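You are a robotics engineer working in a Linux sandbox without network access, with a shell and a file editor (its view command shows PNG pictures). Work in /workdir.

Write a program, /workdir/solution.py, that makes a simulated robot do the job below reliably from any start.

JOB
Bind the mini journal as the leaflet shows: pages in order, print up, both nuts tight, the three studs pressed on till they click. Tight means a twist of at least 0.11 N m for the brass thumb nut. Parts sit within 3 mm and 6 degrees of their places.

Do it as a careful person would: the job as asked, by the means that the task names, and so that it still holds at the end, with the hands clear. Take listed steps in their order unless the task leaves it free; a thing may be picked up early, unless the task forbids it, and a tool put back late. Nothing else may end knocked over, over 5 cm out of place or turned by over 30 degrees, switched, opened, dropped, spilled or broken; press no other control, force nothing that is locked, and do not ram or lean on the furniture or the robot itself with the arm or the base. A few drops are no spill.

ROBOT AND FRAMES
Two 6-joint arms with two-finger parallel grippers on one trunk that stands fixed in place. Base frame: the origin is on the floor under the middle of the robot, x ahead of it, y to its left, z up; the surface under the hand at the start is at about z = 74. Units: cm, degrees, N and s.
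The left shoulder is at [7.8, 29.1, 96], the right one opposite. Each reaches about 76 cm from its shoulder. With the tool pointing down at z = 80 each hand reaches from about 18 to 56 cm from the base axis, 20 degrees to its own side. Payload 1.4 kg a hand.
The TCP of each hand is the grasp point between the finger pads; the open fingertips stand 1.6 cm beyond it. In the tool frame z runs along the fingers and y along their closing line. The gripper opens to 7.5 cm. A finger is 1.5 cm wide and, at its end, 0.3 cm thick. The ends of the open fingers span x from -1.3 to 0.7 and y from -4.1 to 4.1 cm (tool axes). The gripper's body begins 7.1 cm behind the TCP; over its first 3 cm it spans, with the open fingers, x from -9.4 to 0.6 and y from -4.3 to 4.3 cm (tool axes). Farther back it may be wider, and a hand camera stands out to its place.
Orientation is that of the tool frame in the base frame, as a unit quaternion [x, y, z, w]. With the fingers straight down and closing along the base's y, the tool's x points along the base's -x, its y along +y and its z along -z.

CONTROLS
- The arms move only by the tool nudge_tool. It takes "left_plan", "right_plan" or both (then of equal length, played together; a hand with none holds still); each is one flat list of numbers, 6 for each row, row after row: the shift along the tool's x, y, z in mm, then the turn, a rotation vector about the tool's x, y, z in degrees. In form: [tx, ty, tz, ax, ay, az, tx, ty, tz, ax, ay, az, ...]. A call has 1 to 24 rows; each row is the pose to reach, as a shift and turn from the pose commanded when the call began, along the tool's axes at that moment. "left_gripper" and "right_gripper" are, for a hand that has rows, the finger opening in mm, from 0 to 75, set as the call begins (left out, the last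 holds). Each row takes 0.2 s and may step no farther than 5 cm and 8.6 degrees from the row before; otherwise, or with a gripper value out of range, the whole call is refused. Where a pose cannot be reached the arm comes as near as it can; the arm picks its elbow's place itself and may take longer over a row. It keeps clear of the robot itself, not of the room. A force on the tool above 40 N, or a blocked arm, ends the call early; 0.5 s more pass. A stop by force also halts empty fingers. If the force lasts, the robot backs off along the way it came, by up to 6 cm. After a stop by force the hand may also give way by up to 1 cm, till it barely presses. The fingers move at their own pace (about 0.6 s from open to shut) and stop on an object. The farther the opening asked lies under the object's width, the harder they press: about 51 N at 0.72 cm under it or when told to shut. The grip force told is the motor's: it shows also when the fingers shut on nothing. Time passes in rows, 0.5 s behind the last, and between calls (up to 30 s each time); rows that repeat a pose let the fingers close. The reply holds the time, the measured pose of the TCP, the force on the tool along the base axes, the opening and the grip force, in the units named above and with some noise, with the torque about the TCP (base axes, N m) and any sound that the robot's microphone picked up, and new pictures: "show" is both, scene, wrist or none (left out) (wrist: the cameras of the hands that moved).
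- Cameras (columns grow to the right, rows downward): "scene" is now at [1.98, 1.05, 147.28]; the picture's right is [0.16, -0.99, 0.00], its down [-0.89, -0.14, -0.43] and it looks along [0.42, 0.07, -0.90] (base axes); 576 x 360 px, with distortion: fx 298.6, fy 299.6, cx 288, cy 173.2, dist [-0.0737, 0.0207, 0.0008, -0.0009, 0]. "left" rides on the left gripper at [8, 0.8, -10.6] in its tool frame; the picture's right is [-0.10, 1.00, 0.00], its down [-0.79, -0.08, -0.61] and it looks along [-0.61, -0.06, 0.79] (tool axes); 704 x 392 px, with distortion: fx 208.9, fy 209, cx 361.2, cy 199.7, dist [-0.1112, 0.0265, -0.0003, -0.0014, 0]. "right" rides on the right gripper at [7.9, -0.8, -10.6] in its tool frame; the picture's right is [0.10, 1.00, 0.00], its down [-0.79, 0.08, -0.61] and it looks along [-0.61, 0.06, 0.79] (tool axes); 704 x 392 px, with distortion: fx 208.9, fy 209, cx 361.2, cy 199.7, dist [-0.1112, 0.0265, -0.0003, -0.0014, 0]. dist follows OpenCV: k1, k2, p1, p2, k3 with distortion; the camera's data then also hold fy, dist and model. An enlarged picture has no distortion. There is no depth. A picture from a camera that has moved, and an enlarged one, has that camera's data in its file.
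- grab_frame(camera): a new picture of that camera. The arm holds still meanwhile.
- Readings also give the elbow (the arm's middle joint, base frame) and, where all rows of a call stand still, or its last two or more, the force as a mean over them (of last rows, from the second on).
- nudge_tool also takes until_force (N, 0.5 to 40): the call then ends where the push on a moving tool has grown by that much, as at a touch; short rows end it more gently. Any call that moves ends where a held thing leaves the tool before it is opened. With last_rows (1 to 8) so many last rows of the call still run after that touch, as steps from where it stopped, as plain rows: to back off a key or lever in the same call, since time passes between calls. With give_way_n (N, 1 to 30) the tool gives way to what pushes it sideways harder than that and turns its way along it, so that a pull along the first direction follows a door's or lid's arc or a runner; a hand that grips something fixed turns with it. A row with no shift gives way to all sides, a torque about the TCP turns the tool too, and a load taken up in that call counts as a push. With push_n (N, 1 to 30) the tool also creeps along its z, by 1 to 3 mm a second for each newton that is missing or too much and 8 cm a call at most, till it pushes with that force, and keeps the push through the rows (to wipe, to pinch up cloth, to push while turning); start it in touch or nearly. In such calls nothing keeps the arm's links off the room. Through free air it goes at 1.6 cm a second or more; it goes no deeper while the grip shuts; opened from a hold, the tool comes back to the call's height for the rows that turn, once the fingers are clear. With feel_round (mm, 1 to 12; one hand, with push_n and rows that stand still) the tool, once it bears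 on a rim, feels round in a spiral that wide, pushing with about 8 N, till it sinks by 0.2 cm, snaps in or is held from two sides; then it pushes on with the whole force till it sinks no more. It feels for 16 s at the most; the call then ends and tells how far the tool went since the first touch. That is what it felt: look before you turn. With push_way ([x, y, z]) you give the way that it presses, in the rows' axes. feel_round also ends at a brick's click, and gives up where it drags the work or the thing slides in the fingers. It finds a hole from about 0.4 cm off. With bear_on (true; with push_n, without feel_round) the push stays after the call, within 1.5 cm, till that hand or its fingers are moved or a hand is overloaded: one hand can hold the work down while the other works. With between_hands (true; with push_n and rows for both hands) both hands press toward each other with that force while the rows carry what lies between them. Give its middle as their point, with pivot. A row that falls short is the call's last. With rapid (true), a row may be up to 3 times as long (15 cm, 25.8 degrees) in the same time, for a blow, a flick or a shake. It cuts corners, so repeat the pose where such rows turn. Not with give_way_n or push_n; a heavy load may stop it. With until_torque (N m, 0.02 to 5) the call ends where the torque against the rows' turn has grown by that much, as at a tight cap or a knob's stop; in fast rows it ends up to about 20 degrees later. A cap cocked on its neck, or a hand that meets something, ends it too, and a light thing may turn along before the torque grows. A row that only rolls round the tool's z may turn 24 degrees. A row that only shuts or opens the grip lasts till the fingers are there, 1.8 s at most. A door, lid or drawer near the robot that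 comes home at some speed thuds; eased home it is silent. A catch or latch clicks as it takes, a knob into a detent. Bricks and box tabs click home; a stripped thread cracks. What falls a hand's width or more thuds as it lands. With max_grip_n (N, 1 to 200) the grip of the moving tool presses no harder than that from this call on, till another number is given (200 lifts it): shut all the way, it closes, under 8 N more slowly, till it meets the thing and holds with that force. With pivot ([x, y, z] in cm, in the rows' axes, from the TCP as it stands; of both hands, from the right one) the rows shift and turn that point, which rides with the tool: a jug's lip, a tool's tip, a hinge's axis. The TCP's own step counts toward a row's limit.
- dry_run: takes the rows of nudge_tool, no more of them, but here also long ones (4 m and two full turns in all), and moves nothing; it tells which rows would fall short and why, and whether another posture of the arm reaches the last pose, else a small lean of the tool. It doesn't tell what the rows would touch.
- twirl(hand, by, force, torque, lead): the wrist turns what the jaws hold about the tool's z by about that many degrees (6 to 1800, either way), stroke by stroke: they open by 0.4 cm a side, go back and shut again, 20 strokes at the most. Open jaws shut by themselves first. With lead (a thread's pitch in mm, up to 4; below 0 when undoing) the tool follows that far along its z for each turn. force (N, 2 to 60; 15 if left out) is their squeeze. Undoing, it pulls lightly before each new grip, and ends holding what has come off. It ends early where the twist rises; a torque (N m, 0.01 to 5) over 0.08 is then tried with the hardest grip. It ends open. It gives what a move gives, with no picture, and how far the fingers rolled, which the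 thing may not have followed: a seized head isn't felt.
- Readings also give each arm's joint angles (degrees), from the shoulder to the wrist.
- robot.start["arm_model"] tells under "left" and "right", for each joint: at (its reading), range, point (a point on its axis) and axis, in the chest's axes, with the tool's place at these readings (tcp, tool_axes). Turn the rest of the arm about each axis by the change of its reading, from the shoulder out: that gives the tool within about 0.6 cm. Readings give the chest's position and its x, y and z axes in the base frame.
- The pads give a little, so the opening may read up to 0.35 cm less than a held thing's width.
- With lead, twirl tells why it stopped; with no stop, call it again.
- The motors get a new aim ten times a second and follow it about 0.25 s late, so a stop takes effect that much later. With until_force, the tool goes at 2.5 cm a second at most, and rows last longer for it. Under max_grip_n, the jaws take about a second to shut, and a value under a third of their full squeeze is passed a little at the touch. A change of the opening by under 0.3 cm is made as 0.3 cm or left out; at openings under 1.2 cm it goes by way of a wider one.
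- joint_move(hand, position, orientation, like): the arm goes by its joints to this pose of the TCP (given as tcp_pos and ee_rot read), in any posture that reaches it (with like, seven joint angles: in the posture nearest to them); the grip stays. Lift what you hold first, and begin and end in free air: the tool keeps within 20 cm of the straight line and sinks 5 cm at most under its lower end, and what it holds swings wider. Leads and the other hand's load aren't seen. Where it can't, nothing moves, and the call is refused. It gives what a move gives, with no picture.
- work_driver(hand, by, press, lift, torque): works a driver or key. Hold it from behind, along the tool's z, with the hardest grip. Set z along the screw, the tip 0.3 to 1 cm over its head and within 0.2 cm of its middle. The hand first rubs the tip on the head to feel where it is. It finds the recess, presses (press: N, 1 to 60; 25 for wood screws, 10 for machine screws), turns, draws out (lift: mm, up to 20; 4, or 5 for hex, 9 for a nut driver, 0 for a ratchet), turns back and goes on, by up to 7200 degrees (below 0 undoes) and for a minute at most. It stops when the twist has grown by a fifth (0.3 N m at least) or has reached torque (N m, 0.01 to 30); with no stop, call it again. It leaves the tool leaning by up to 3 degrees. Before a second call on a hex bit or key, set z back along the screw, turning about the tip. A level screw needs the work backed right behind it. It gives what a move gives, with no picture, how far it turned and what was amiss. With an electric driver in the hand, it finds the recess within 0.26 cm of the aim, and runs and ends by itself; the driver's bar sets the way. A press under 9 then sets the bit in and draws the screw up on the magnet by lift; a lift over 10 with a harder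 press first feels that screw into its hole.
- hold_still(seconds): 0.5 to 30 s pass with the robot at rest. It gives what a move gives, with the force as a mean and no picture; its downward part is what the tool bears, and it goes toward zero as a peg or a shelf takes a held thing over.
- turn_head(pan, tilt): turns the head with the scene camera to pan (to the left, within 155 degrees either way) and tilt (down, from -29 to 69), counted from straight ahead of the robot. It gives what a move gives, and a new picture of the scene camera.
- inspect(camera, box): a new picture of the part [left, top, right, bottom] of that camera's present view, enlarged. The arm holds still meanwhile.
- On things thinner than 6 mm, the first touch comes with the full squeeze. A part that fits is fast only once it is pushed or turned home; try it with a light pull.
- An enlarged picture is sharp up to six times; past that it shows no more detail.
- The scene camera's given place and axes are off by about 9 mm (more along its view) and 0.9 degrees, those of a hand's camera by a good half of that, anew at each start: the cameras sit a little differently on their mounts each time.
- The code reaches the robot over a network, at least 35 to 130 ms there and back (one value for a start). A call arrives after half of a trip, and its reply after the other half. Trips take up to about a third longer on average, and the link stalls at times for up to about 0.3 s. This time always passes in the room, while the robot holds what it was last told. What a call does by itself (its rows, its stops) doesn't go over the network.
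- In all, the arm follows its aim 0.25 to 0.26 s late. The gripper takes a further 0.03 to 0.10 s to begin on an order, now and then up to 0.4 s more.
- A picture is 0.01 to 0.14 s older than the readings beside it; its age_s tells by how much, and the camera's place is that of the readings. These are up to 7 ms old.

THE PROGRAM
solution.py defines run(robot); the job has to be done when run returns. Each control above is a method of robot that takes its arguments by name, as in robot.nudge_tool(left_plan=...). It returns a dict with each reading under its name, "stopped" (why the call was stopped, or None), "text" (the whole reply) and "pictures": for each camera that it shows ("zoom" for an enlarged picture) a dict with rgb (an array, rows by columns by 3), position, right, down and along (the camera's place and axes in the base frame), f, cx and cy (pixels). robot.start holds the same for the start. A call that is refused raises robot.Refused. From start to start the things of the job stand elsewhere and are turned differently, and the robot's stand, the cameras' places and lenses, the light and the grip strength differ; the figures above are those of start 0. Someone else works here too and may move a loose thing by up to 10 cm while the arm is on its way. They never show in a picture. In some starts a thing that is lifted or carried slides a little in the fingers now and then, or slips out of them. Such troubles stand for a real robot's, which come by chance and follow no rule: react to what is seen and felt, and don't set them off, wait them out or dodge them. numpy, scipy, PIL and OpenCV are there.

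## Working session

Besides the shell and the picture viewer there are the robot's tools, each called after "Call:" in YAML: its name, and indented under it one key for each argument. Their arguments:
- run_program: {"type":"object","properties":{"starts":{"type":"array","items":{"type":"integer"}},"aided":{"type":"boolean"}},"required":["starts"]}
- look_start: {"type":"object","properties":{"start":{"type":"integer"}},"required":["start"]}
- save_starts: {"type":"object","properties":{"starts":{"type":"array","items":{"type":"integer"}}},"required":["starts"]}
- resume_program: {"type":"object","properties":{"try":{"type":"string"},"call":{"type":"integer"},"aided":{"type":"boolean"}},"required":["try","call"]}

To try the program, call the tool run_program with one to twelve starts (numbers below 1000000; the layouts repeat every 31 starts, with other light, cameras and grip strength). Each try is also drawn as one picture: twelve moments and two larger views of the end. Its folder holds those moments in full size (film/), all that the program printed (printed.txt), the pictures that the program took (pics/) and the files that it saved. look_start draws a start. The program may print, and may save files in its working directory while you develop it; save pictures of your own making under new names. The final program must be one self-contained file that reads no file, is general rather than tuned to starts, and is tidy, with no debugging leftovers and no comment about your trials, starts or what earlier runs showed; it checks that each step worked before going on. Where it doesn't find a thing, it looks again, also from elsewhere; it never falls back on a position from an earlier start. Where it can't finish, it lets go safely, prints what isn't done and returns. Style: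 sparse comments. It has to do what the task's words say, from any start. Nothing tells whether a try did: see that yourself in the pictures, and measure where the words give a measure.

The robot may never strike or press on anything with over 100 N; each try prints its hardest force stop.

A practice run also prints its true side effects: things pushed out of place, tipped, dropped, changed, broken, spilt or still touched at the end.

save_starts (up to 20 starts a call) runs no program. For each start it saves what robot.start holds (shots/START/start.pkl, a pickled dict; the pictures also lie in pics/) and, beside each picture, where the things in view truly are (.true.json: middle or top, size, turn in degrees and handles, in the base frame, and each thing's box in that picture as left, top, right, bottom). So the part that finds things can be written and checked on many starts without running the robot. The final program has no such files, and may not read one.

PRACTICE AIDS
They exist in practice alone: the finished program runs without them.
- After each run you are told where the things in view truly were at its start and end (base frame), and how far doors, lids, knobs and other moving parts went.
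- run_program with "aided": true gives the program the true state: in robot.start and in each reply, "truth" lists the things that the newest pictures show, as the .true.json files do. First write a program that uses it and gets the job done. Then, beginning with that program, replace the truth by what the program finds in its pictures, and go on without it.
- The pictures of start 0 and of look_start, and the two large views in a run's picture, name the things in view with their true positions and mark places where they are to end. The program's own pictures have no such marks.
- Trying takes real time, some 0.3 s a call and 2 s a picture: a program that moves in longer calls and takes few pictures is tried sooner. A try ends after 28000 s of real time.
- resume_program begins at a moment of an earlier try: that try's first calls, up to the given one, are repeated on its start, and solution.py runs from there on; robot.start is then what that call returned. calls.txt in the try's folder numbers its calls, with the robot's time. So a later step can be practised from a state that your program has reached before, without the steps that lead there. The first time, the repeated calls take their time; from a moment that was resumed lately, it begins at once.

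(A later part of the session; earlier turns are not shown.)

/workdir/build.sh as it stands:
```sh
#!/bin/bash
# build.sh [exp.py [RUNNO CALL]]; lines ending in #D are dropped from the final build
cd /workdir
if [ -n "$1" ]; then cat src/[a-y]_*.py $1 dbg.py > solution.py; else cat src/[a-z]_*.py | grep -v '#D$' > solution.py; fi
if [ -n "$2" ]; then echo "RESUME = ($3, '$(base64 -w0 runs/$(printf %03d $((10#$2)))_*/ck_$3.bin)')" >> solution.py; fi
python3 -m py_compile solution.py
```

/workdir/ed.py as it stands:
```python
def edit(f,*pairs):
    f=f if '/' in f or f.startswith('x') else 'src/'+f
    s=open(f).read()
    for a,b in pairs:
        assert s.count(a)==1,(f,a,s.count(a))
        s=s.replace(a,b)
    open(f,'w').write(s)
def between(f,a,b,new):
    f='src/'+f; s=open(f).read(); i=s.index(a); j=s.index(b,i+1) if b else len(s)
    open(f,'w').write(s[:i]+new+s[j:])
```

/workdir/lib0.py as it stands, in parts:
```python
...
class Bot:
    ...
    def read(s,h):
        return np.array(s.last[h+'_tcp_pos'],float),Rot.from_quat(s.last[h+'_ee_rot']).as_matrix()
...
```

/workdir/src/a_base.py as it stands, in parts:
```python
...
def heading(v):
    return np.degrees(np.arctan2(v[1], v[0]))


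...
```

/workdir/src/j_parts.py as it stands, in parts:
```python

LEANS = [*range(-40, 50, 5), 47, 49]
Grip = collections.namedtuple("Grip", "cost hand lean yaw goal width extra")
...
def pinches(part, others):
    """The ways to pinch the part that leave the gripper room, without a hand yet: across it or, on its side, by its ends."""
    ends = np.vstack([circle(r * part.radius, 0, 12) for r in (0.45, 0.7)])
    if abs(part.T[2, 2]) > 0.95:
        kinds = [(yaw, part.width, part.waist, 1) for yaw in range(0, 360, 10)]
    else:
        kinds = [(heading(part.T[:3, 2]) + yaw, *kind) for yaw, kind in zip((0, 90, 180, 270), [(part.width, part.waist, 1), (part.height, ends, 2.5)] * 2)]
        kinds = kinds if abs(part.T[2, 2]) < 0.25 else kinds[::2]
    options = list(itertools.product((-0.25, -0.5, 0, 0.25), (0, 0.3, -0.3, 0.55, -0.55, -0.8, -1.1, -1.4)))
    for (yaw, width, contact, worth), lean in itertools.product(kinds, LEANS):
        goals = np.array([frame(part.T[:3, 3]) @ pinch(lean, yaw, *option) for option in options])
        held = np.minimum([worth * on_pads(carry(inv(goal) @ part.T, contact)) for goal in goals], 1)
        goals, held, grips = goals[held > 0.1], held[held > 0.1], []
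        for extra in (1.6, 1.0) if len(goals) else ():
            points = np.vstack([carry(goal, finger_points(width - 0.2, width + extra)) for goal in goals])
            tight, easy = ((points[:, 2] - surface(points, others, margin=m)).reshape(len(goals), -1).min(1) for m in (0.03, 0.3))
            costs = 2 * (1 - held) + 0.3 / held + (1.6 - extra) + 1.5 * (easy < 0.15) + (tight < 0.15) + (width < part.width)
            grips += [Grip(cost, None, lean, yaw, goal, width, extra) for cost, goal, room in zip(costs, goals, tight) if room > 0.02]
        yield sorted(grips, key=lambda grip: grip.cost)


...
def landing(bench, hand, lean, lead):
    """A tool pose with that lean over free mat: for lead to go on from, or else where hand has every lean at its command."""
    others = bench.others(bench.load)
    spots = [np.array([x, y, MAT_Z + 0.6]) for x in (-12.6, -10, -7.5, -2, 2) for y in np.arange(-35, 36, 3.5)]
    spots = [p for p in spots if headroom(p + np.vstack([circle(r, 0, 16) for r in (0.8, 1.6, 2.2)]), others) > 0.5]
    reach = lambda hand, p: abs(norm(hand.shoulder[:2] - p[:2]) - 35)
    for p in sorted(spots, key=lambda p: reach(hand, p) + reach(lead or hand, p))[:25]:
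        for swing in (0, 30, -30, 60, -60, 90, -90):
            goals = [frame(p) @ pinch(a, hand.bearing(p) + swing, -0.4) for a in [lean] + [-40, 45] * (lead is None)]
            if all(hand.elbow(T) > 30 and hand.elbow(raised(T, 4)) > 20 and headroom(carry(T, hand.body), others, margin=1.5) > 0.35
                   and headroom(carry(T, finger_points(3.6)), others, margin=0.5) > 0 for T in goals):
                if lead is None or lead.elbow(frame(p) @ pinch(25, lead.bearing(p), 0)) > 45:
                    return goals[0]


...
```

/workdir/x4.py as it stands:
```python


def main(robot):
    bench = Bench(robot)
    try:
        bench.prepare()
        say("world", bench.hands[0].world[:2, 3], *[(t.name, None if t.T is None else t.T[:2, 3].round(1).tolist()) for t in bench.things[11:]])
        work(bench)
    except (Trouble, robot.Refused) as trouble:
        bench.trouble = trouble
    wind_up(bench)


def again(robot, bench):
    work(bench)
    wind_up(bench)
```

```bash
cd /workdir && cat src/d_things.py; cat t36.py; cat tl.py
```

```text
def tones(rgb, grey):
    return np.log((rgb + 8) / (grey + 8))


def circle(radius, z, count=40):
    a = np.arange(count) * 2 * np.pi / count
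    return np.c_[radius * np.cos(a), radius * np.sin(a), np.full(count, z)]


def edges_near(view, uv, out, span, like=None):
    """The edges within span pixels of uv along out, where like falls if it is given, and their weights."""
    k = np.arange(-2 * span - 6, 2 * span + 7) / 2
    beside = np.array([[-1.3], [0], [1.3]]) * (out[:, ::-1] * [1, -1])[:, None, None]
    profile = view.sample(uv[:, None, None] + k[:, None, None] * out[:, None, None] + beside).mean(2)
    rise = norm(profile[:, 8:-4] - profile[:, 4:-8], axis=2) / view.grey.mean()
    score = np.sqrt(rise) * np.exp(-0.5 * (k[6:-6] / span) ** 2)
    if like is None:
        score *= 0.5 * (rise > 0.06)
    else:
        likes = like(profile)
        score *= likes[:, :-12] * (1.02 - likes[:, 12:])
    score = score[:, 1:-1] * (rise[:, 1:-1] >= rise[:, :-2]) * (rise[:, 1:-1] > rise[:, 2:])
    rows, i = np.arange(len(uv)), score.argmax(1)
    before, peak, after = rise[rows, i], rise[rows, i + 1], rise[rows, i + 2]
    offset = k[i + 7] + 0.25 * (before - after) / np.minimum(before - 2 * peak + after, -1e-9)
    weight = np.minimum(score[rows, i] / 0.25, 1) * (score[rows, i] > 0.04) * view.inside(uv, span + 4)
    return uv + (offset * (weight > 0))[:, None] * out, weight


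class Thing:
    """Something whose pose T is fitted to its edges in pictures.

    Its marks are, for each piece of edge: its point, how that may swell, the number of its edge,
    the way out of it in the picture, and the pixel and weight of the edge found there.
    """

    T = view = None

    def fit(self, views, prior, sigma, start=None):
        """The pose, and the share of its edges that the pictures bear out."""
        T = prior if start is None else start
        for reach, noise, give in ((0.4, 3.5, 0.2), (0.3, 2.0, 0.2), (0.18, 1.1, 0.6), (0.11, 0.6, 1), (0.09, 0.5, 1)):
            spans = [int(np.clip(reach * view.f[0] / norm(T[:3, 3] - view.T[:3, 3]), 3, 25)) for view in views]
            marks = [self.marks(view, T, span, reach < 0.15) for view, span in zip(views, spans)]
            edge, weight = (np.concatenate([m[i] for m in marks]) for i in (2, 5))
            swells = np.ones(marks[0][1].shape[2])

            def misses(step):
                pose = moved(T, step[:6])
                return np.concatenate([((view.project(carry(pose, points + swell @ step[6:])) - found) * out).sum(1)
                                       for view, (points, swell, _, out, found, _) in zip(views, marks)]) / noise

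            step = best_step(misses, 0.7 * weight, np.r_[gap(T, prior), 0 * swells], np.r_[sigma, give * swells])
            good = (np.abs(misses(step)) < 2.8) & (weight > 0)
            T = moved(T, step[:6])
        counts = np.bincount(edge, minlength=6)
        self.shares = np.where(counts > 0, np.bincount(edge, good, 6) / np.maximum(counts, 1), np.nan)
        return T, self.sureness()

    def find(self, views, prior, sigma, *wider):
        """The pose within sigma of prior or, where the pictures speak against that, within a wider spread."""
        T, sureness = self.fit(views, prior, sigma)
        for spread in wider:
            strained = norm(gap(T, prior) / sigma) > 4.5
            if sureness < 0.85 or strained:
                fits = [self.fit(views, prior, spread, start) for start in [T] + self.search(views[0], prior, spread)]
                best = max(fits, key=lambda fit: fit[1])
                if strained or best[1] > sureness + 0.07:
                    (T, sureness), sigma = best, spread
        self.sure = sureness  #D
        if sureness < self.least_sure:
            raise Trouble(f"the {self.name} isn't where it was expected")
        return T


class Sheet(Thing):
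    """A page, the cover or the strip. Its frame lies in the middle of its top, y toward the spine."""

    least_sure = 0.45

    def __init__(self, name, width, length, colour, thickness=0.16, margin=0.9):
        self.name, self.width, self.length, self.thickness = name, width, length, thickness
        self.colour = np.array(colour)
        self.holes = np.array([[x, width / 2 - margin, 0] for x in (-POST_X, POST_X)])
        self.shell = np.array([[x * length / 2, y * width / 2, 0] for x in (-1, 1) for y in (-1, 1)])
        xs = np.linspace(0.4 - length / 2, length / 2 - 0.4, 30)
        ys = np.linspace(0.35 - width / 2, width / 2 - 0.35, int(3 * width) + 2)
        edges = [(np.array([[x, s * width / 2, 0] for x in xs]), np.tile([0, s, 0], (len(xs), 1))) for s in (-1, 1)]
        edges += [(np.array([[s * length / 2, y, 0] for y in ys]), np.tile([s, 0, 0], (len(ys), 1))) for s in (-1, 1)]
        edges += [(hole + circle(0.3, 0, 16), -circle(1, 0, 16)) for hole in self.holes]
        self.points, self.normals = (np.vstack(a) for a in zip(*edges))
        self.edge = np.concatenate([[i] * len(e[0]) for i, e in enumerate(edges)])
        sides, along = np.eye(6)[self.edge, :4], np.where(self.edge < 2, *(self.points[:, :2] / self.shell[-1, :2]).T)
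        vague = 0.025 if thickness < 0.2 else 0.06
        self.swell = self.normals[:, :, None] * np.c_[vague * sides, vague / 2 * sides * along[:, None], 0.03 * (self.edge > 3)][:, None]
        self.face = np.array([[x, y, 0] for x in 0.9 * xs for y in np.linspace(-0.3, 0.3, 5) * width])
        self.underside = np.vstack([self.face, self.points]) - thickness * UP

    def like(self, tone, colour=None):
        """How well tones match its colour, from 0 to 1, with allowance for shade."""
        colour = self.colour if colour is None else colour
        light = tone.mean(-1) - colour.mean()
        vivid = norm(colour - colour.mean())
        hue = norm(tone - colour - light[..., None], axis=-1) / (0.05 + 0.25 * vivid)
        return np.exp(-0.5 * hue ** 2 - 0.5 * (light / (np.where(light < 0, 0.5, 0.2) + 0.6 * vivid)) ** 2)

    def marks(self, view, T, span, fine):
        seen = tones(view.sample(view.project(carry(T, self.face))), view.grey)
        seen = np.median(seen - seen.mean(1, keepdims=True), 0) + np.percentile(seen.mean(1), 75)
        colour = seen if self.like(seen) > 0.3 else self.colour
        points, normals = carry(T, self.points), self.normals @ T[:3, :3].T
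        uv = view.project(points)
        out = unit(view.project(points + 0.02 * np.cross(T[:3, 2], normals)) - uv)[:, ::-1] * [1, -1]
        out *= np.sign((out * (view.project(points + 0.02 * normals) - uv)).sum(1, keepdims=True))
        found = edges_near(view, uv, out, span, lambda rgb: self.like(tones(rgb, view.grey), colour))
        return self.points, self.swell, self.edge, out, *found

    def search(self, view, T, spread):
        """Tries poses scattered about T for those whose outline best frames the sheet's colour."""
        like = cv2.GaussianBlur(self.like(tones(view.rgb, view.grey)).astype(np.float32), (0, 0), 1.5)
        random, mean, spread = np.random.default_rng(0), np.zeros(6), np.array(spread, float)
        for reach in (0.7, 0.55, 0.4, 0.3, 0.2, 0.14):
            steps = mean + spread * random.standard_normal((600, 6))
            depth = np.where(self.edge < 4, reach, min(reach, 0.25))[:, None]
            local = np.vstack([self.points - depth * self.normals, self.points + depth * self.normals]) @ T[:3, :3].T
            points = np.einsum("nij,kj->nki", turn(steps[:, 3:]), local) + T[:3, 3] + steps[:, None, :3]
            inner, outer = np.split(view.sample(view.project(points), like), 2, axis=1)
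            best = steps[np.argsort((outer - inner).mean(1))[:25]]
            mean, spread = best.mean(0), 0.15 * spread + best.std(0)
        return [moved(T, best[0]) @ frame([x, 0, 0]) for x in (0, -0.3, 0.3)]

    def sureness(self):
        return self.shares.mean()

    def spot(self, views, others):
        """How well, up to about 1, and where its colour best fills its outline. Places on the jig count less."""
        xs, ys, spots = lattice(*BENCH, 0.25)
        near = lattice([-7, -7], [7, 7], 0.25)[2]
        half, best, pose = self.shell[-1, :2], 0, None
        places = [(RAIL_Z, 1.6 * ~within(spots, JIG_HALF + [1.5, 0.5])), (BOARD_Z + 1, 0.55 * within(spots, JIG_HALF + 7))]
        for view, (level, weight) in itertools.product(views, places):
            like = (weight * self.like(tones(view.plan(level, xs, ys), view.grey))).astype(np.float32)
            for yaw in range(-90, 90, 6):
                local = near @ turn([0, 0, yaw])[:2, :2]
                inside, around = within(local, half - 0.1), within(local, half + 1.2) & ~within(local, half + 0.3)
                score = cv2.filter2D(like, -1, inside / inside.sum() - around / around.sum(), borderType=cv2.BORDER_CONSTANT)
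                i, j = np.unravel_index(score.argmax(), score.shape)
                if score[i, j] > best:
                    best, pose = score[i, j], frame([xs[i], ys[j], level + self.thickness], turn([0, 0, yaw]))
        return best, pose

    def top_at(self, points):
        local = carry(inv(self.T), points)
        return within(local, self.shell[-1, :2] + 0.05) * (points[:, 2] - local[:, 2])


class Round(Thing):
    """A nut, stud, post or peg. Its frame lies in its middle, z along its axis toward its top.

    shape lists the rings (radius, z) that make its outline, lines the rings that show on its ends,
    bores the ends (z) that show a dark hole.
    """

    least_sure = 0.35

    def __init__(self, name, hue, shape, lines=(), bores=()):
        self.name, self.hue, self.bores = name, np.array(hue) - 1 / 3, bores
        self.lines = [*lines, *[(0.26, z) for z in bores]]
        self.shell = self.underside = np.vstack([circle(*ring) for ring in shape])
        self.radius, self.height = self.shell[:, 0].max(), np.ptp(self.shell[:, 2])
        self.width = 2 * self.radius
        self.waist = np.linspace(*[z for radius, z in shape if radius == self.radius], 9)[:, None] * UP
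        self.refuted, self.clicked = [], False

    def like(self, rgb, grey, faintest=0.3):
        """How well pixels match its hue, from 0 to 1, whatever their brightness."""
        c = rgb / grey
        c = (c - c.mean(-1, keepdims=True)) / (c.sum(-1, keepdims=True) + 0.15)
        share = c @ self.hue / (self.hue @ self.hue)
        off = norm(c - share[..., None] * self.hue, axis=-1) / norm(self.hue) / np.maximum(share, 0.3)
        return np.clip((share - faintest) / 0.33, 0, 1) * np.exp(-(off / 0.4) ** 4)

    def blob(self, rgb, grey, radius, faintest=0.28):
        """Its hue against the background's, with the glare and the holes within; radius is its own in pixels."""
        small, large = (cv2.getStructuringElement(cv2.MORPH_ELLIPSE, (2 * int(k * radius) + 1,) * 2) for k in (0.5, 1.7))
        like, light = self.like(rgb, grey, faintest).astype(np.float32), rgb.mean(-1) + 1
        behind = cv2.morphologyEx(like, cv2.MORPH_OPEN, large)
        like = (like - behind) / np.maximum(1 - behind, 0.4)
        glare = light / np.maximum(cv2.morphologyEx(light, cv2.MORPH_OPEN, large), 1.3 * grey.mean())
        glare = np.clip(6 * (glare - 1.25), 0, 1).astype(np.float32) * cv2.dilate(like, small, iterations=3)
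        return cv2.morphologyEx(np.maximum(like, glare * (rgb.max(-1) > 225)), cv2.MORPH_CLOSE, small)

    def outline(self, view, T, count=60):
        shown = in_sight(view, carry(T, self.shell))
        shell = self.shell[shown] if shown.sum() > 12 else self.shell
        uv = view.project(carry(T, shell))
        hull = cv2.convexHull(uv.astype(np.float32), returnPoints=False)[:, 0]
        hull = np.r_[hull, hull[0]]
        sides = np.diff(uv[hull], axis=0)
        run = np.r_[0, np.cumsum(norm(sides, axis=1))]
        at = (np.arange(count) + 0.5) / count * run[-1]
        points = np.stack([np.interp(at, run, c) for c in shell[hull].T], 1)
        return points, unit(sides[np.searchsorted(run, at) - 1][:, ::-1] * [1, -1])

    def marks(self, view, T, span, fine):
        points, out = self.outline(view, T)
        found = edges_near(view, view.project(carry(T, points)), out, span, lambda rgb: self.like(rgb, view.grey))
        marks, eye = [(points, np.zeros(len(out), int), out, *found)], unit(carry(inv(T), view.T[:3, 3]))
        for i, (radius, z) in enumerate(self.lines, 1):
            points = circle(radius, z, int(16 + 20 * radius))
            if fine and eye[2] * np.sign(z) > 0.25 and in_sight(view, carry(T, points)).mean() > 0.6:
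                uv = view.project(carry(T, points))
                out = unit((np.roll(uv, 1, 0) - np.roll(uv, -1, 0))[:, ::-1] * [1, -1])
                found, weight = edges_near(view, uv, out, max(span // 2, 2))
                marks.append((points, np.full(len(out), i), out, found, weight * in_sight(view, carry(T, points))))
        points, *rest = (np.concatenate(a) for a in zip(*marks))
        return points, points[:, :, None] * 0.03, *rest

    def sureness(self):
        return self.shares[0]

    def matcher(self, view, place):
        """A function that shifts a pose near place, level and within reach, to where its outline best holds the blob.

        It also gives how well that is, in areas of its end.
        """
        scale = 14 * norm(place - view.T[:3, 3]) / view.f[0] / self.radius
        corner = view.project(place) - 60 / scale
        M = np.c_[scale * np.eye(2), -scale * corner]
        crop = cv2.warpAffine(cv2.GaussianBlur(view.rgb, (0, 0), 0.4 / scale), M, (120, 120))
        votes = 2 * self.blob(crop, view.grey, 14) - 1

        def match(T, reach):
            mask = np.zeros((120, 120), np.uint8)
            uv = (view.project(carry(T, self.outline(view, T)[0])) - corner) * scale
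            cv2.fillConvexPoly(mask, np.round(16 * uv).astype(np.int32), 1, shift=4)
            n = int(14 * reach / self.radius)
            score = cv2.matchTemplate(np.pad(votes, n, constant_values=-1), mask.astype(np.float32), cv2.TM_CCORR)
            shift = np.array(np.unravel_index(score.argmax(), score.shape))[::-1] - n
            return frame(view.on_level(view.project(T[:3, 3]) + shift / scale, T[2, 3]), T[:3, :3]), score.max() / 616

        return match

    def search(self, view, T, spread):
        return [self.matcher(view, T[:3, 3])(T, 3 * spread[0])[0]]

    def bore_shows(self, view, T):
        """Above 0 where the holes that face the camera are seen dark, below 0 where they are missing."""
        eye, shows = unit(carry(inv(T), view.T[:3, 3])), 0
        for z in self.bores:
            hole, face = carry(T, circle(0.12, z)), carry(T, circle(0.45, z))
            dark, light = (np.median(view.sample(view.project(ring)).max(-1)) for ring in (hole, face))
            facing = np.clip(eye[2] * np.sign(z) / 0.2 - 0.7, 0, 1) * in_sight(view, hole).mean()
            shows += facing * np.clip(0.7 - dark / (light + 5), -0.3, 0.3)
        return shows

    def size_up(self, views, place, others):
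        """Finds how it lies near place: upright, upside down, leaning or on its side, and on what."""
        matchers = [self.matcher(view, place) for view in views]
        pixel, fits = views[-1].project(matchers[-1](frame(place), 2.2)[0][:3, 3]), []
        lies = [(0, 0), (180, 0), *itertools.product((45, 90, 135), range(0, 360, 30))]
        for level, (tipped, way) in itertools.product({TABLE_Z, MAT_Z, *surface(place + circle(1, 0, 6), others)}, lies):
            R = turn([0, 0, way]) @ turn([0, tipped, 0])
            T = matchers[-1](frame(views[-1].on_level(pixel, level - (self.shell @ R[2]).min()), R), 0.6)[0]
            under = surface(T[:3, 3] + circle(0.8 if tipped % 90 else 0.35, 0, 6), others)
            if np.abs(under - level).min() > 0.05 or (tipped % 90 and np.ptp(under) < 0.3):
                continue
            give, poses, score = 12 if tipped % 180 else 0.1, [], 0
            for view, match in zip(views, matchers):
                pose, sureness = self.fit([view], T, [0.4, 0.4, 0.02 + give / 80, give, give, give], match(T, 0.4)[0])
                score += match(pose, 0)[1] + self.bore_shows(view, pose) + sureness + 0.7 * np.nansum(self.shares[1:] - 0.55)
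                poses.append(pose[:3, 2:])
            odd = 0.1 * (tipped > 0) + 0.2 * (12 < tilt(pose) % 90 < 78) + abs(headroom(carry(pose, self.shell), others, margin=-0.2))
            fits.append((score / len(views) - odd - 0.6 * norm(np.ptp(poses, axis=0)), sureness, pose))
        self.fits = sorted(fits, key=lambda fit: -fit[0])  #D
        score, sureness, T = max(fits, key=lambda fit: fit[0], default=(0, 0, None))
        if score < 0.5 or sureness < self.least_sure:
            raise Trouble(f"the {self.name} isn't where it was expected")
        return T

    def spot(self, views, others):
        """How well, up to 1, and where a disc of its hue stands out best. Places behind known things count less."""
        xs, ys, spots = lattice(*BENCH, 0.15)
        away = norm(lattice([-2.4, -2.4], [2.4, 2.4], 0.15)[2], axis=-1)
        disc, ring = away < self.radius, np.abs(away - self.radius - 0.9) < 0.4
        best, pose = 0, None
        for view in views:
            plan = view.plan(MAT_Z + 0.6, xs, ys)
            blob = self.blob(plan, view.grey, self.radius / 0.15, 0.18)
            rays = np.dstack([spots, np.full(blob.shape, MAT_Z + 0.6)])[blob > 0] - view.T[:3, 3]
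            for z in (75.0, 75.6, 77, 78, 80):
                at = view.T[:3, 3] + rays * (z - view.T[2, 3]) / rays[:, 2:]
                known = surface(at, others) >= z if z == 75.0 else known | (surface(at, others) >= z)
            blob[blob > 0] *= np.where(known, 0.45, 1)
            score = cv2.filter2D(blob, -1, disc / disc.sum()) - 2 * cv2.filter2D(blob + ~plan.any(-1), -1, ring / ring.sum())
            score *= within(spots - BENCH.mean(0), np.ptp(BENCH, axis=0) / 2 - 2)
            for place in self.refuted + [other.T[:3, 3] for other in others if isinstance(other, Round)]:
                score *= 1 - 0.7 * (norm(spots - place[:2], axis=-1) < 1.5)
            i, j = np.unravel_index(score.argmax(), score.shape)
            if score[i, j] > best:
                pixel = view.project([xs[i], ys[j], MAT_Z + 0.6])
                places = [view.on_level(pixel, level + self.height / 2) for level in (MAT_Z, TABLE_Z)]
                best, pose = score[i, j], frame(places[0] if within(places[0], MAT_HALF) else places[1])
        return best, pose

    def top_at(self, points):
        return (norm(points[:, :2] - self.T[:2, 3], axis=1) < self.radius + 0.2) * carry(self.T, self.shell)[:, 2].max()


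BRASS = (0.52, 0.37, 0.11)
POST = Round("post", BRASS, [(0.25, -0.5), (0.25, 0.35), (0.15, 0.5)], [(0.15, 0.5)])
PEG = Round("peg", BRASS, [(0.22, -0.18), (0.22, 0.09), (0.15, 0.18)], [(0.15, 0.18)])


def binding_order():
    """As the leaflet shows; the colours are logarithms against the mat's grey."""
    return [Sheet("red page", 5.6, 11.0, (0.57, -0.30, -0.45)),
            Sheet("yellow page", 5.45, 10.44, (0.72, 0.59, -0.28)),
            Sheet("blue page", 5.6, 11.0, (-0.18, 0.15, 0.53)),
            Sheet("brown page", 5.53, 10.63, (0.32, -0.01, -0.42), thickness=0.3),
            Sheet("pink page", 5.6, 11.0, (0.72, 0.35, 0.43)),
            Sheet("green page", 5.4, 10.2, (0.01, 0.38, -0.17)),
            Sheet("orange page", 5.56, 10.83, (0.69, 0.23, -0.53)),
            Sheet("purple page", 5.46, 10.45, (0.24, -0.12, 0.32)),
            Sheet("teal page", 5.6, 11.0, (-0.47, 0.21, 0.24)),
            Sheet("cover", 5.75, 11.15, (0.73, 0.69, 0.57), thickness=0.24, margin=0.97),
            Sheet("spine strip", 1.8, 11.2, (-0.38, -0.56, -0.66))]


def nuts():
    shape = [(0.68, -0.7), (0.89, -0.2), (0.89, 0.7)]
    return [Round(f"{place} nut", BRASS, shape, shape[::2], [-0.7, 0.7]) for place in ("near", "far")]


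def studs():
    """From the near peg to the far one, as the leaflet shows."""
    kinds = [("blue stud", 0.75, (0.22, 0.28, 0.5)), ("green stud", 0.85, (0.21, 0.49, 0.3)), ("red stud", 0.95, (0.61, 0.22, 0.17))]
    return [Round(name, hue, [(r - 0.05, -0.45), (r, -0.4), (r, 0.33), (r - 0.12, 0.45)], [(r - 0.22, 0.45)], [-0.45])
            for name, r, hue in kinds]
exec(open('tl.py').read())
L=pickle.load(open('layouts.pkl','rb'))
def fake(k):
    R=Replay('35_30'); b=Bench(R); red=[x for x in L[k] if x['name']=='red page'][0]
    o=np.round((np.array(red['centre'][:2])-[-7.5,23]-[2.5,3.5])/5)*5+[2.5,3.5]
    for h in b.hands: h.world=frame([-o[0],-o[1],0])
    for i,s in enumerate(b.sheets): s.T=frame([0,POST_Y-s.holes[0,1],b.level(i+1)])
    nn=iter(b.nuts)
    for x in L[k]:
        if 'nut' in x['name']: t=next(nn)
        elif 'stud' in x['name']: t=[s for s in b.studs if s.name.split()[0] in x['name']][0]
        else: continue
        p=np.array(x['centre'])-[*o,0]; t.T=frame(p,turn([0,x['tilt']*np.sign(p[0]),0]))
    return b,o
if __name__=='__main__':
  notes=[]
  def say(*a): notes.append(a)
  for k in map(int,sys.argv[1:]):
    b,o=fake(k); print('layout',k,o); t0=time.time()
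    for i,t in enumerate(b.nuts+b.studs):
        seat=frame([(-3.6,3.6)[i],POST_Y,80.82] if i<2 else [3.6*(i-3),PEG_Y,80.41])
        if t.T is None: print('  missing',t.name); t.T=seat; continue
        seats=seat_ways(b,t,seat); line=f'  {t.name[:6]} {t.T[:2,3]} t{tilt(t.T):.0f}:'
        for step in range(5):
            try: (_,h,lean,yaw,goal,w,ex),stop=part_route(b,t,seats)
            except Trouble as e: line+=' NOWAY'; break
            line+=f' {h.side[0]} l{lean} y{yaw-h.bearing(t.T[:3,3]):.0f} b{h.elbow(goal):.0f} c{notes[-1][9]:.1f} w{w:.1f}+{ex} low{lowest(goal)-t.T[2,3]:.2f}'
            if stop is None: line+=f' -> seat c{seats[h,lean][0]:.1f} y{seats[h,lean][1]:.0f} x{seats[h,lean][2]}'; break
            T=stop@inv(goal)@t.T; e=tilt(T); line+=f' -> l{notes[-1][11]} {stop[:2,3].round()} t{e:.0f} |'
            r=0 if e<50 else 90 if e<130 else 180
            t.T=frame([*T[:2,3],MAT_Z+(t.radius if r==90 else t.height/2)],turn([0,0,heading(T[:3,2])])@turn([0,r,0]))
        t.T=seat
        if i<2: h,g=stroke_plan(b,seat); line+=f' strokes {h.side[0]} l{180-tilt(g[0]):.0f} {5*len(g)-5}'
        if 'NOWAY' in line or '|' in line or len(sys.argv)<4: print(line)
    if len(sys.argv)<4: print('  %.0fs'%(time.time()-t0))
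import glob,json,pickle,time,sys
from PIL import Image
for f in sorted(glob.glob('/workdir/src/[a-y]_*.py')): exec(compile(open(f).read(),f,'exec'))
np.set_printoptions(linewidth=200,suppress=True,precision=2)
def loadpic(f):
    p=json.load(open(f+'.json')); p['rgb']=np.array(Image.open(f+'.png').convert('RGB')); return p
def rundir(n):
    if n=='last': return sorted(glob.glob('/workdir/runs/*'))[-1]
    a=str(n).split('_')
    return glob.glob(f'/workdir/runs/{int(a[0]):03d}_'+('start'+a[1] if len(a)>1 else '*'))[0]
def show(ims,cols=2,name='m'):
    ims=[np.clip(i,0,255).astype(np.uint8) for i in ims]
    h=max(i.shape[0] for i in ims);w=max(i.shape[1] for i in ims)
    W=np.zeros((h*((len(ims)+cols-1)//cols),w*cols,3),np.uint8)
    for k,i in enumerate(ims): W[k//cols*h:k//cols*h+i.shape[0],k%cols*w:k%cols*w+i.shape[1]]=i if i.ndim==3 else i[...,None]
    Image.fromarray(W).save(f'/workdir/pics/{name}.png')
class Done(BaseException): pass
class Replay:
    class Refused(Exception): pass
    def __init__(self,n,stop=None):
        d=rundir(n); self.d=d; self.log=pickle.load(open(d+'/log.pkl','rb')); self.i=0; self.stop=stop
        self.files=sorted(glob.glob(d+'/pics/*.png'),key=lambda f:(int(f.split('/')[-1].split('_')[0]),f))
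        self.at={}; k=0
        for i,(name,_,r) in enumerate(self.log):
            n=len(r.get('pictures',{})); self.at[i]={f.split('_')[-1][:-4]:f for f in self.files[k:k+n]}; k+=n
        self.start=self.reply(0)
        import re; m=re.search(r'^RESUME = \((\d+)',open(d+'/solution.py').read(),re.M); self.first=int(m.group(1)) if m else 0
    def reply(self,i):
        r=dict(self.log[i][2])
        if 'pictures' in r: r['pictures']={c:dict(p,rgb=np.array(Image.open(self.at[i][c]).convert('RGB'))) for c,p in r['pictures'].items()}
        return r
    def say(self,*a): print(f'[{self.i}]',*[round(float(x),2) if isinstance(x,(float,np.floating)) else x for x in a])
    def truth(self,name):
        for _,_,r in self.log[self.i::-1]:
            t=r.get('truth'); t=t['things'] if isinstance(t,dict) else t or []
            t=[x for x in t if name in x['name']]
            if t: return [(x['centre'],x['yaw'],x['tilt']) for x in t]
    def __getattr__(self,name):
        def call(**k):
            self.i+=1
            if self.i>=len(self.log) or (self.stop and self.i>self.stop): raise Done('end')
            if self.log[self.i][0]!=name: raise Done(f'diverged at {self.i}: {name} vs {self.log[self.i][0]}')
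            return self.reply(self.i)
        return call
def draw_sheet(v,s,T,im=None):
    im=np.ascontiguousarray(v.rgb.copy()) if im is None else im
    m,w,g=s.debug
    for p,a,b in zip(m,w,g):
        if a>0 and v.inside(p): cv2.circle(im,(int(p[0]*16),int(p[1]*16)),20,(0,255,0) if b else (255,0,255),-1,cv2.LINE_AA,4)
    return im
SLOT={'red':(-7.5,23),'yellow':(7.5,-14),'blue':(7.5,32),'brown':(-7.5,-23),'pink':(7.5,14),'green':(-7.5,32),'orange':(-7.5,-14),'purple':(7.5,23),'teal':(-7.5,14),'cover':(7.5,-23),'spine':(7.5,-31.5)}
exec(compile(open('/workdir/dbg.py').read(),'dbg.py','exec'))
def ck(n,call,robot=None): return thaw(open(rundir(n)+f'/ck_{call}.bin','rb').read(),robot)
def asview(d):
    v=View.__new__(View); v.__dict__.update(d); return v
def crop(v,T,r,size=300,draw=None):
    c=v.project(T[:3,3]); R=r*v.f[0]/norm(T[:3,3]-v.T[:3,3]); s=size/2/R
    M=np.array([[s,0,size/2-s*c[0]],[0,s,size/2-s*c[1]]]); im=cv2.warpAffine(v.rgb,M,(size,size),flags=cv2.INTER_CUBIC)
    for pts,col in draw or []:
        for p in pts@M[:,:2].T+M[:,2]:
            if np.abs(p).max()<2000: cv2.circle(im,(int(p[0]*16),int(p[1]*16)),14,col,-1,cv2.LINE_AA,4)
    return im
def draw_round(v,r,T,size=300,zoom=1.7):
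    f=r.marks(v,T,0.08)
    return crop(v,T,zoom*max(r.radius,r.height/2),size,[(v.project(carry(T,a[0])),(0,255,255)) for a in f]+[(a[2][a[3]>0],(255,0,255)) for a in f])
def rerun(n,stop=None,hook=None,quiet=True):
    """Replays a run's own experiment with the present sources; returns (robot, locals of interest)."""
    global say,mark
    R=Replay(n,stop and stop-Replay(n).first); src=open(R.d+'/solution.py').read()
    i=src.index('\ndef main(robot)') if '\ndef main(robot)' in src else src.index('\ndef again(robot'); j=src.index('import base64')
    exec(compile(src[i:j],'exp','exec'),globals())
    say=(lambda *a:None) if quiet else R.say; mark=lambda o:None
    old=Bench.__init__
    def init(self,r): old(self,r); R.bench=self
    Bench.__init__=init
    try:
        if R.first:
            import re,base64
            st=thaw(base64.b64decode(re.search(r"^RESUME = \(\d+, '(.*)'\)",src,re.M).group(1)),R); R.bench=st; again(R,st)
        else: main(R)
    except Done as e: print('replay:',e)
    except Trouble as e: print('replay trouble:',e)
    Bench.__init__=old; say=R.say
    return R
def draw_marks(v,thing,T,span=4):
    im=np.ascontiguousarray(v.rgb.copy()); p,_,e,out,found,w=thing.marks(v,T,span,True)
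    for a in v.project(carry(T,p)):
        if v.inside(a): cv2.circle(im,(int(a[0]*16),int(a[1]*16)),12,(0,255,255),-1,cv2.LINE_AA,4)
    for a in found[w>0]:
        if v.inside(a): cv2.circle(im,(int(a[0]*16),int(a[1]*16)),12,(255,0,255),-1,cv2.LINE_AA,4)
    return im
_runs={}
def getview(n,call):
    if n not in _runs: _runs[n]=(Replay(n),pickle.load(open(rundir(n)+'/views.pkl','rb')))
    R,V=_runs[n]; call=max(k for k in V if k<=call); v=asview(V[call])
    v.rgb=np.array(Image.open(list(R.at[call-R.first].values())[0]).convert('RGB')).astype(np.float32); return v
def scatter(x,y,bad,title,size=380):
    im=np.full((size,size,3),255,np.uint8); lo=np.array([x.min(),y.min()]); sc=(size-30)/np.array([np.ptp(x),np.ptp(y)])
    for ax,v in enumerate((x,y)):
        st=5 if np.ptp(v)<50 else 20
        for t in np.arange(np.ceil(v.min()/st)*st,v.max(),st):
            k=int((t-lo[ax])*sc[ax])+20
            if ax==0: cv2.line(im,(k,0),(k,size),(220,220,220)); cv2.putText(im,f'{t:.0f}',(k-8,size-4),0,.35,(0,0,0))
            else: cv2.line(im,(0,size-k),(size,size-k),(220,220,220)); cv2.putText(im,f'{t:.0f}',(0,size-k),0,.35,(0,0,0))
    for a,b,c in zip(x,y,bad): cv2.circle(im,(int((a-lo[0])*sc[0])+20,size-20-int((b-lo[1])*sc[1])),1+int(c),(255,0,0) if c else (0,160,0),-1)
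    cv2.putText(im,title,(size//2,12),0,.45,(0,0,255)); return im
```

```bash
cd /workdir && cat > /tmp/e.py <<'EOF'
exec(open('ed.py').read())
edit('src/j_parts.py',
("LEANS = [*range(-40, 50, 5), 47, 49]","LEANS = [*range(-35, 50, 5), 47, 49, 51]"),
("""        kinds = [(yaw, part.width, part.waist, 1) for yaw in range(0, 360, 10)]
    else:
        kinds = [(heading(part.T[:3, 2]) + yaw, *kind) for yaw, kind in zip((0, 90, 180, 270), [(part.width, part.waist, 1), (part.height, ends, 2.5)] * 2)]
        kinds = kinds if abs(part.T[2, 2]) < 0.25 else kinds[::2]
    options = list(itertools.product((-0.25, -0.5, 0, 0.25), (0, 0.3, -0.3, 0.55, -0.55, -0.8, -1.1, -1.4)))
    for (yaw, width, contact, worth), lean in itertools.product(kinds, LEANS):
""","""        kinds, lows = [(yaw, 0, part.width, part.waist, 1) for yaw in range(0, 360, 10)], (-0.25, 0, 0.25)
    else:
        axis, lows = heading(part.T[:3, 2]), (-0.25, -0.5, 0, 0.25)
        kinds = [(axis + yaw + skew, skew, part.width, part.waist, 1) for yaw in (0, 180) for skew in (0, 8, -8)]
        kinds += [(axis + yaw + skew, skew, part.height, ends, 2.5) for yaw in (90, 270) for skew in (0, 10, -10) if abs(part.T[2, 2]) < 0.25]
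    options = list(itertools.product(lows, (0, 0.3, -0.3, 0.55, -0.55, -0.8, -1.1, -1.4)))
    for (yaw, skew, width, contact, worth), lean in itertools.product(kinds, LEANS):
"""),
("1.5 * (easy < 0.15) + (tight < 0.15) + (width < part.width)","1.5 * (easy < 0.12) + (tight < 0.12) + (width < part.width) + abs(skew) / 5"),
("[-40, 45] * (lead is None)","[-35, 45] * (lead is None)"),
)
EOF
python3 /tmp/e.py && time python3 t36.py 0 1 10 17 23 25 27 8 30 12 9
```

```text
Still running in the background as job /tmp/bash_jobs.1000/4a0ab3c35c0e (pid 7720).
```

```bash
cd /workdir && cat /tmp/bash_jobs.1000/4a0ab3c35c0e/stdout /tmp/bash_jobs.1000/4a0ab3c35c0e/stderr; top -bn1 | head -12
```

```text
top - 05:18:41 up  7:05,  0 users,  load average: 1.07, 0.96, 0.83
Tasks: 83 total, 2 running, 81 sleep, 0 d-sleep, 0 stopped, 0 zombie
%Cpu(s): 48.8 us,  2.4 sy,  0.0 ni, 46.3 id,  2.4 wa,  0.0 hi,  0.0 si,  0.0 st 
MiB Mem :   3984.7 total,   3590.6 free,    420.7 used,    194.8 buff/cache     
MiB Swap:      0.0 total,      0.0 free,      0.0 used.   3564.0 avail Mem 

  PID USER      PR  NI    VIRT    RES    SHR S  %CPU  %MEM     TIME+ COMMAND
 7724 agent     20   0  527360 132784  46564 R  99.2   3.3   9:46.28 python3.13
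   15 root      20   0       0      0      0 I   5.0   0.0   0:03.05 rcu_preem+
  438 root      20   0   31460  14364   5560 S   5.0   0.4   2:43.51 python3.13
    1 root      10 -10   66596  14136   9968 S   0.0   0.3   1:14.15 process_a+
    2 root      20   0       0      0      0 S   0.0   0.0   0:00.00 kthreadd
```

```bash
cd /workdir && ./build.sh x4.py && wc solution.py
```

```text
 1896 12180 94399 solution.py
```

Call:
run_program:
  starts: [6,14,3,7]
  aided: true

```text
start 6: the program ran to its end; ended at 649 s after 444 calls; force stops 0; side effects: none; picture: runs/040_start6/film.png
truly, at the start (base frame, cm): red page middle [40.0, 21.5, 75.8], turned -90.0 degrees; yellow page middle [55.0, -15.4, 75.8], turned -90.0 degrees; blue page middle [55.0, 30.5, 75.8], turned -90.0 degrees; brown page middle [40.0, -24.4, 75.8], turned -90.0 degrees; pink page middle [55.0, 12.5, 75.8], turned -90.0 degrees; green page middle [40.0, 30.6, 75.8], turned -90.0 degrees; orange page middle [40.0, -15.5, 75.8], turned -90.0 degrees; purple page middle [55.0, 21.6, 75.8], turned -90.0 degrees; teal page middle [40.0, 12.5, 75.8], turned -90.0 degrees; rose-printed cover middle [55.0, -24.5, 76.0], turned -90.0 degrees; dark spine strip middle [55.0, -33.0, 75.8], turned -90.0 degrees; red cover stud middle [64.5, -15.7, 74.4], turned -8.0 degrees; green cover stud middle [38.5, -8.7, 75.3], turned -94.0 degrees; brass thumb nut middle [34.4, 5.4, 75.6], turned -166.0 degrees; brass thumb nut middle [52.5, -10.1, 75.6], turned 120.0 degrees; journal back board middle [47.5, -1.5, 79.5], turned -90.0 degrees
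truly, at the end (base frame, cm): red page middle [47.5, -1.2, 78.4], turned -89.0 degrees; yellow page middle [47.4, -1.1, 78.6], turned -89.0 degrees; blue page middle [47.5, -1.2, 78.7], turned -89.0 degrees; brown page middle [47.5, -1.1, 79.0], turned -89.0 degrees; pink page middle [47.4, -1.1, 79.2], turned -89.0 degrees; green page middle [47.4, -1.1, 79.3], turned -89.0 degrees; orange page middle [47.5, -1.1, 79.5], turned -89.0 degrees; purple page middle [47.4, -1.1, 79.6], turned -89.0 degrees; teal page middle [47.5, -1.3, 79.8], turned -89.0 degrees; rose-printed cover middle [47.4, -1.2, 80.5], turned -89.0 degrees; dark spine strip middle [47.5, 0.7, 80.7], turned -89.0 degrees; red cover stud middle [64.5, -15.7, 74.4], turned -8.0 degrees; green cover stud middle [38.5, -8.7, 75.3], turned -94.0 degrees; blue cover stud middle [57.8, -38.9, 75.3], turned -32.0 degrees; brass thumb nut middle [34.4, 5.4, 75.6], turned -166.0 degrees; brass thumb nut middle [52.5, -10.1, 75.6], turned 120.0 degrees
Not done: spine strip, near nut, far nut, blue stud, green stud, red stud (there is no way to take the spine strip).

start 14: the program ran to its end; ended at 331 s after 216 calls; force stops 0; side effects: none; picture: runs/040_start14/film.png
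truly, at the start (base frame, cm): red page middle [35.0, 36.5, 75.8], turned -90.0 degrees; yellow page middle [50.0, -0.4, 75.8], turned -90.0 degrees; blue page middle [50.0, 45.5, 75.8], turned -90.0 degrees; brown page middle [35.0, -9.4, 75.8], turned -90.0 degrees; pink page middle [50.0, 27.5, 75.8], turned -90.0 degrees; green page middle [35.0, 45.6, 75.8], turned -90.0 degrees; orange page middle [35.0, -0.5, 75.8], turned -90.0 degrees; purple page middle [50.0, 36.6, 75.8], turned -90.0 degrees; teal page middle [35.0, 27.5, 75.8], turned -90.0 degrees; rose-printed cover middle [50.0, -9.5, 76.0], turned -90.0 degrees; dark spine strip middle [50.0, -18.0, 75.8], turned -90.0 degrees; red cover stud middle [26.3, 10.7, 74.4], turned 22.0 degrees; green cover stud middle [58.8, 2.3, 74.4], turned 98.0 degrees; brass thumb nut middle [59.8, 9.4, 74.7], turned -38.0 degrees; brass thumb nut middle [30.3, 21.0, 75.6], turned -40.0 degrees; journal back board middle [42.5, 13.5, 79.5], turned -90.0 degrees
truly, at the end (base frame, cm): red page middle [42.5, 13.6, 78.2], turned -90.0 degrees; yellow page middle [42.4, 13.7, 78.4], turned -90.0 degrees; blue page middle [42.5, 13.5, 78.5], turned -90.0 degrees; brown page middle [42.4, 13.7, 78.8], turned -90.0 degrees; pink page middle [42.4, 13.6, 79.0], turned -90.0 degrees; green page middle [42.3, 13.4, 80.3], turned -90.0 degrees; orange page middle [35.0, -0.5, 75.8], turned -90.0 degrees; purple page middle [50.0, 36.6, 75.8], turned -90.0 degrees; teal page middle [35.0, 27.5, 75.8], turned -90.0 degrees; rose-printed cover middle [50.0, -9.5, 76.0], turned -90.0 degrees; dark spine strip middle [50.0, -18.0, 75.8], turned -90.0 degrees; red cover stud middle [26.3, 10.7, 74.4], turned 22.0 degrees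; green cover stud middle [58.8, 2.3, 74.4], turned 98.0 degrees; blue cover stud middle [59.0, -16.5, 74.4], turned 23.0 degrees; brass thumb nut middle [59.8, 9.4, 74.7], turned -38.0 degrees; brass thumb nut middle [30.3, 21.0, 75.6], turned -40.0 degrees
Not done: green page, orange page, purple page, teal page, cover, spine strip, near nut, far nut, blue stud, green stud, red stud (there is no way to take the green page).

start 3: the program ran to its end; ended at 607 s after 454 calls; force stops 0; side effects: none; picture: runs/040_start3/film.png
truly, at the start (base frame, cm): red page middle [30.0, 16.5, 75.8], turned -90.0 degrees; yellow page middle [45.0, -20.4, 75.8], turned -90.0 degrees; blue page middle [45.0, 25.5, 75.8], turned -90.0 degrees; brown page middle [30.0, -29.4, 75.8], turned -90.0 degrees; pink page middle [45.0, 7.5, 75.8], turned -90.0 degrees; green page middle [30.0, 25.6, 75.8], turned -90.0 degrees; orange page middle [30.0, -20.5, 75.8], turned -90.0 degrees; purple page middle [45.0, 16.6, 75.8], turned -90.0 degrees; teal page middle [30.0, 7.5, 75.8], turned -90.0 degrees; rose-printed cover middle [45.0, -29.5, 76.0], turned -90.0 degrees; dark spine strip middle [45.0, -38.0, 75.8], turned -90.0 degrees; red cover stud middle [20.8, -14.5, 74.4], turned -171.0 degrees; blue cover stud middle [41.1, -41.1, 75.3], turned 18.0 degrees; brass thumb nut middle [24.9, 0.5, 75.6], turned -95.0 degrees; brass thumb nut middle [54.9, -30.2, 74.7], turned 90.0 degrees; journal back board middle [37.5, -6.5, 79.5], turned -90.0 degrees
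truly, at the end (base frame, cm): red page middle [37.4, -6.4, 78.2], turned -90.0 degrees; yellow page middle [37.4, -6.4, 78.4], turned -90.0 degrees; blue page middle [37.4, -6.4, 78.5], turned -90.0 degrees; brown page middle [37.5, -6.4, 78.7], turned -90.0 degrees; pink page middle [37.4, -6.4, 79.0], turned -91.0 degrees; green page middle [37.4, -6.3, 79.1], turned -90.0 degrees; orange page middle [37.4, -6.4, 79.3], turned -90.0 degrees; purple page middle [37.4, -6.3, 79.4], turned -90.0 degrees; teal page middle [37.4, -6.4, 79.6], turned -90.0 degrees; rose-printed cover middle [37.4, -6.4, 80.0], turned -90.0 degrees; dark spine strip middle [37.4, -4.6, 80.3], turned -90.0 degrees; red cover stud middle [20.8, -14.5, 74.4], turned -171.0 degrees; green cover stud middle [54.3, -18.9, 74.4], turned 7.0 degrees; blue cover stud middle [41.1, -41.1, 75.3], turned 18.0 degrees; brass thumb nut middle [24.9, 0.5, 75.6], turned -95.0 degrees; brass thumb nut middle [54.9, -30.2, 74.7], turned 90.0 degrees
Not done: spine strip, near nut, far nut, blue stud, green stud, red stud (the fingers missed the spine strip).

start 7: the program ran to its end; ended at 520 s after 367 calls; force stops 0; side effects: none; picture: runs/040_start7/film.png
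truly, at the start (base frame, cm): red page middle [40.0, 36.5, 75.8], turned -90.0 degrees; yellow page middle [55.0, -0.4, 75.8], turned -90.0 degrees; blue page middle [55.0, 45.5, 75.8], turned -90.0 degrees; brown page middle [40.0, -9.4, 75.8], turned -90.0 degrees; pink page middle [55.0, 27.5, 75.8], turned -90.0 degrees; green page middle [40.0, 45.6, 75.8], turned -90.0 degrees; orange page middle [40.0, -0.5, 75.8], turned -90.0 degrees; purple page middle [55.0, 36.6, 75.8], turned -90.0 degrees; teal page middle [40.0, 27.5, 75.8], turned -90.0 degrees; rose-printed cover middle [55.0, -9.5, 76.0], turned -90.0 degrees; dark spine strip middle [55.0, -18.0, 75.8], turned -90.0 degrees; red cover stud middle [40.5, 5.0, 75.3], turned -23.0 degrees; green cover stud middle [57.0, 10.4, 75.3], turned -23.0 degrees; blue cover stud middle [37.1, -23.9, 75.3], turned -8.0 degrees; brass thumb nut middle [64.2, 14.3, 74.7], turned -5.0 degrees; brass thumb nut middle [61.6, 20.1, 75.6], turned -139.0 degrees
truly, at the end (base frame, cm): red page middle [47.6, 13.5, 78.2], turned -90.0 degrees; yellow page middle [47.6, 13.6, 78.4], turned -91.0 degrees; blue page middle [47.6, 13.5, 78.5], turned -90.0 degrees; brown page middle [47.6, 13.5, 78.7], turned -90.0 degrees; pink page middle [47.6, 13.5, 79.0], turned -90.0 degrees; green page middle [47.5, 13.6, 79.1], turned -90.0 degrees; orange page middle [47.5, 13.5, 79.3], turned -90.0 degrees; purple page middle [47.6, 13.6, 79.4], turned -90.0 degrees; teal page middle [47.6, 13.5, 79.6], turned -90.0 degrees; rose-printed cover middle [47.7, 18.1, 77.5], turned -91.0 degrees; dark spine strip middle [55.0, -18.0, 75.8], turned -90.0 degrees; red cover stud middle [40.5, 5.0, 75.3], turned -23.0 degrees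; green cover stud middle [57.0, 10.4, 75.3], turned -23.0 degrees; blue cover stud middle [37.1, -23.9, 75.3], turned -8.0 degrees; brass thumb nut middle [64.2, 14.3, 74.7], turned -5.0 degrees; brass thumb nut middle [61.6, 20.1, 75.6], turned -139.0 degrees
Not done: cover, spine strip, near nut, far nut, blue stud, green stud, red stud (there is no way to take the cover).
```

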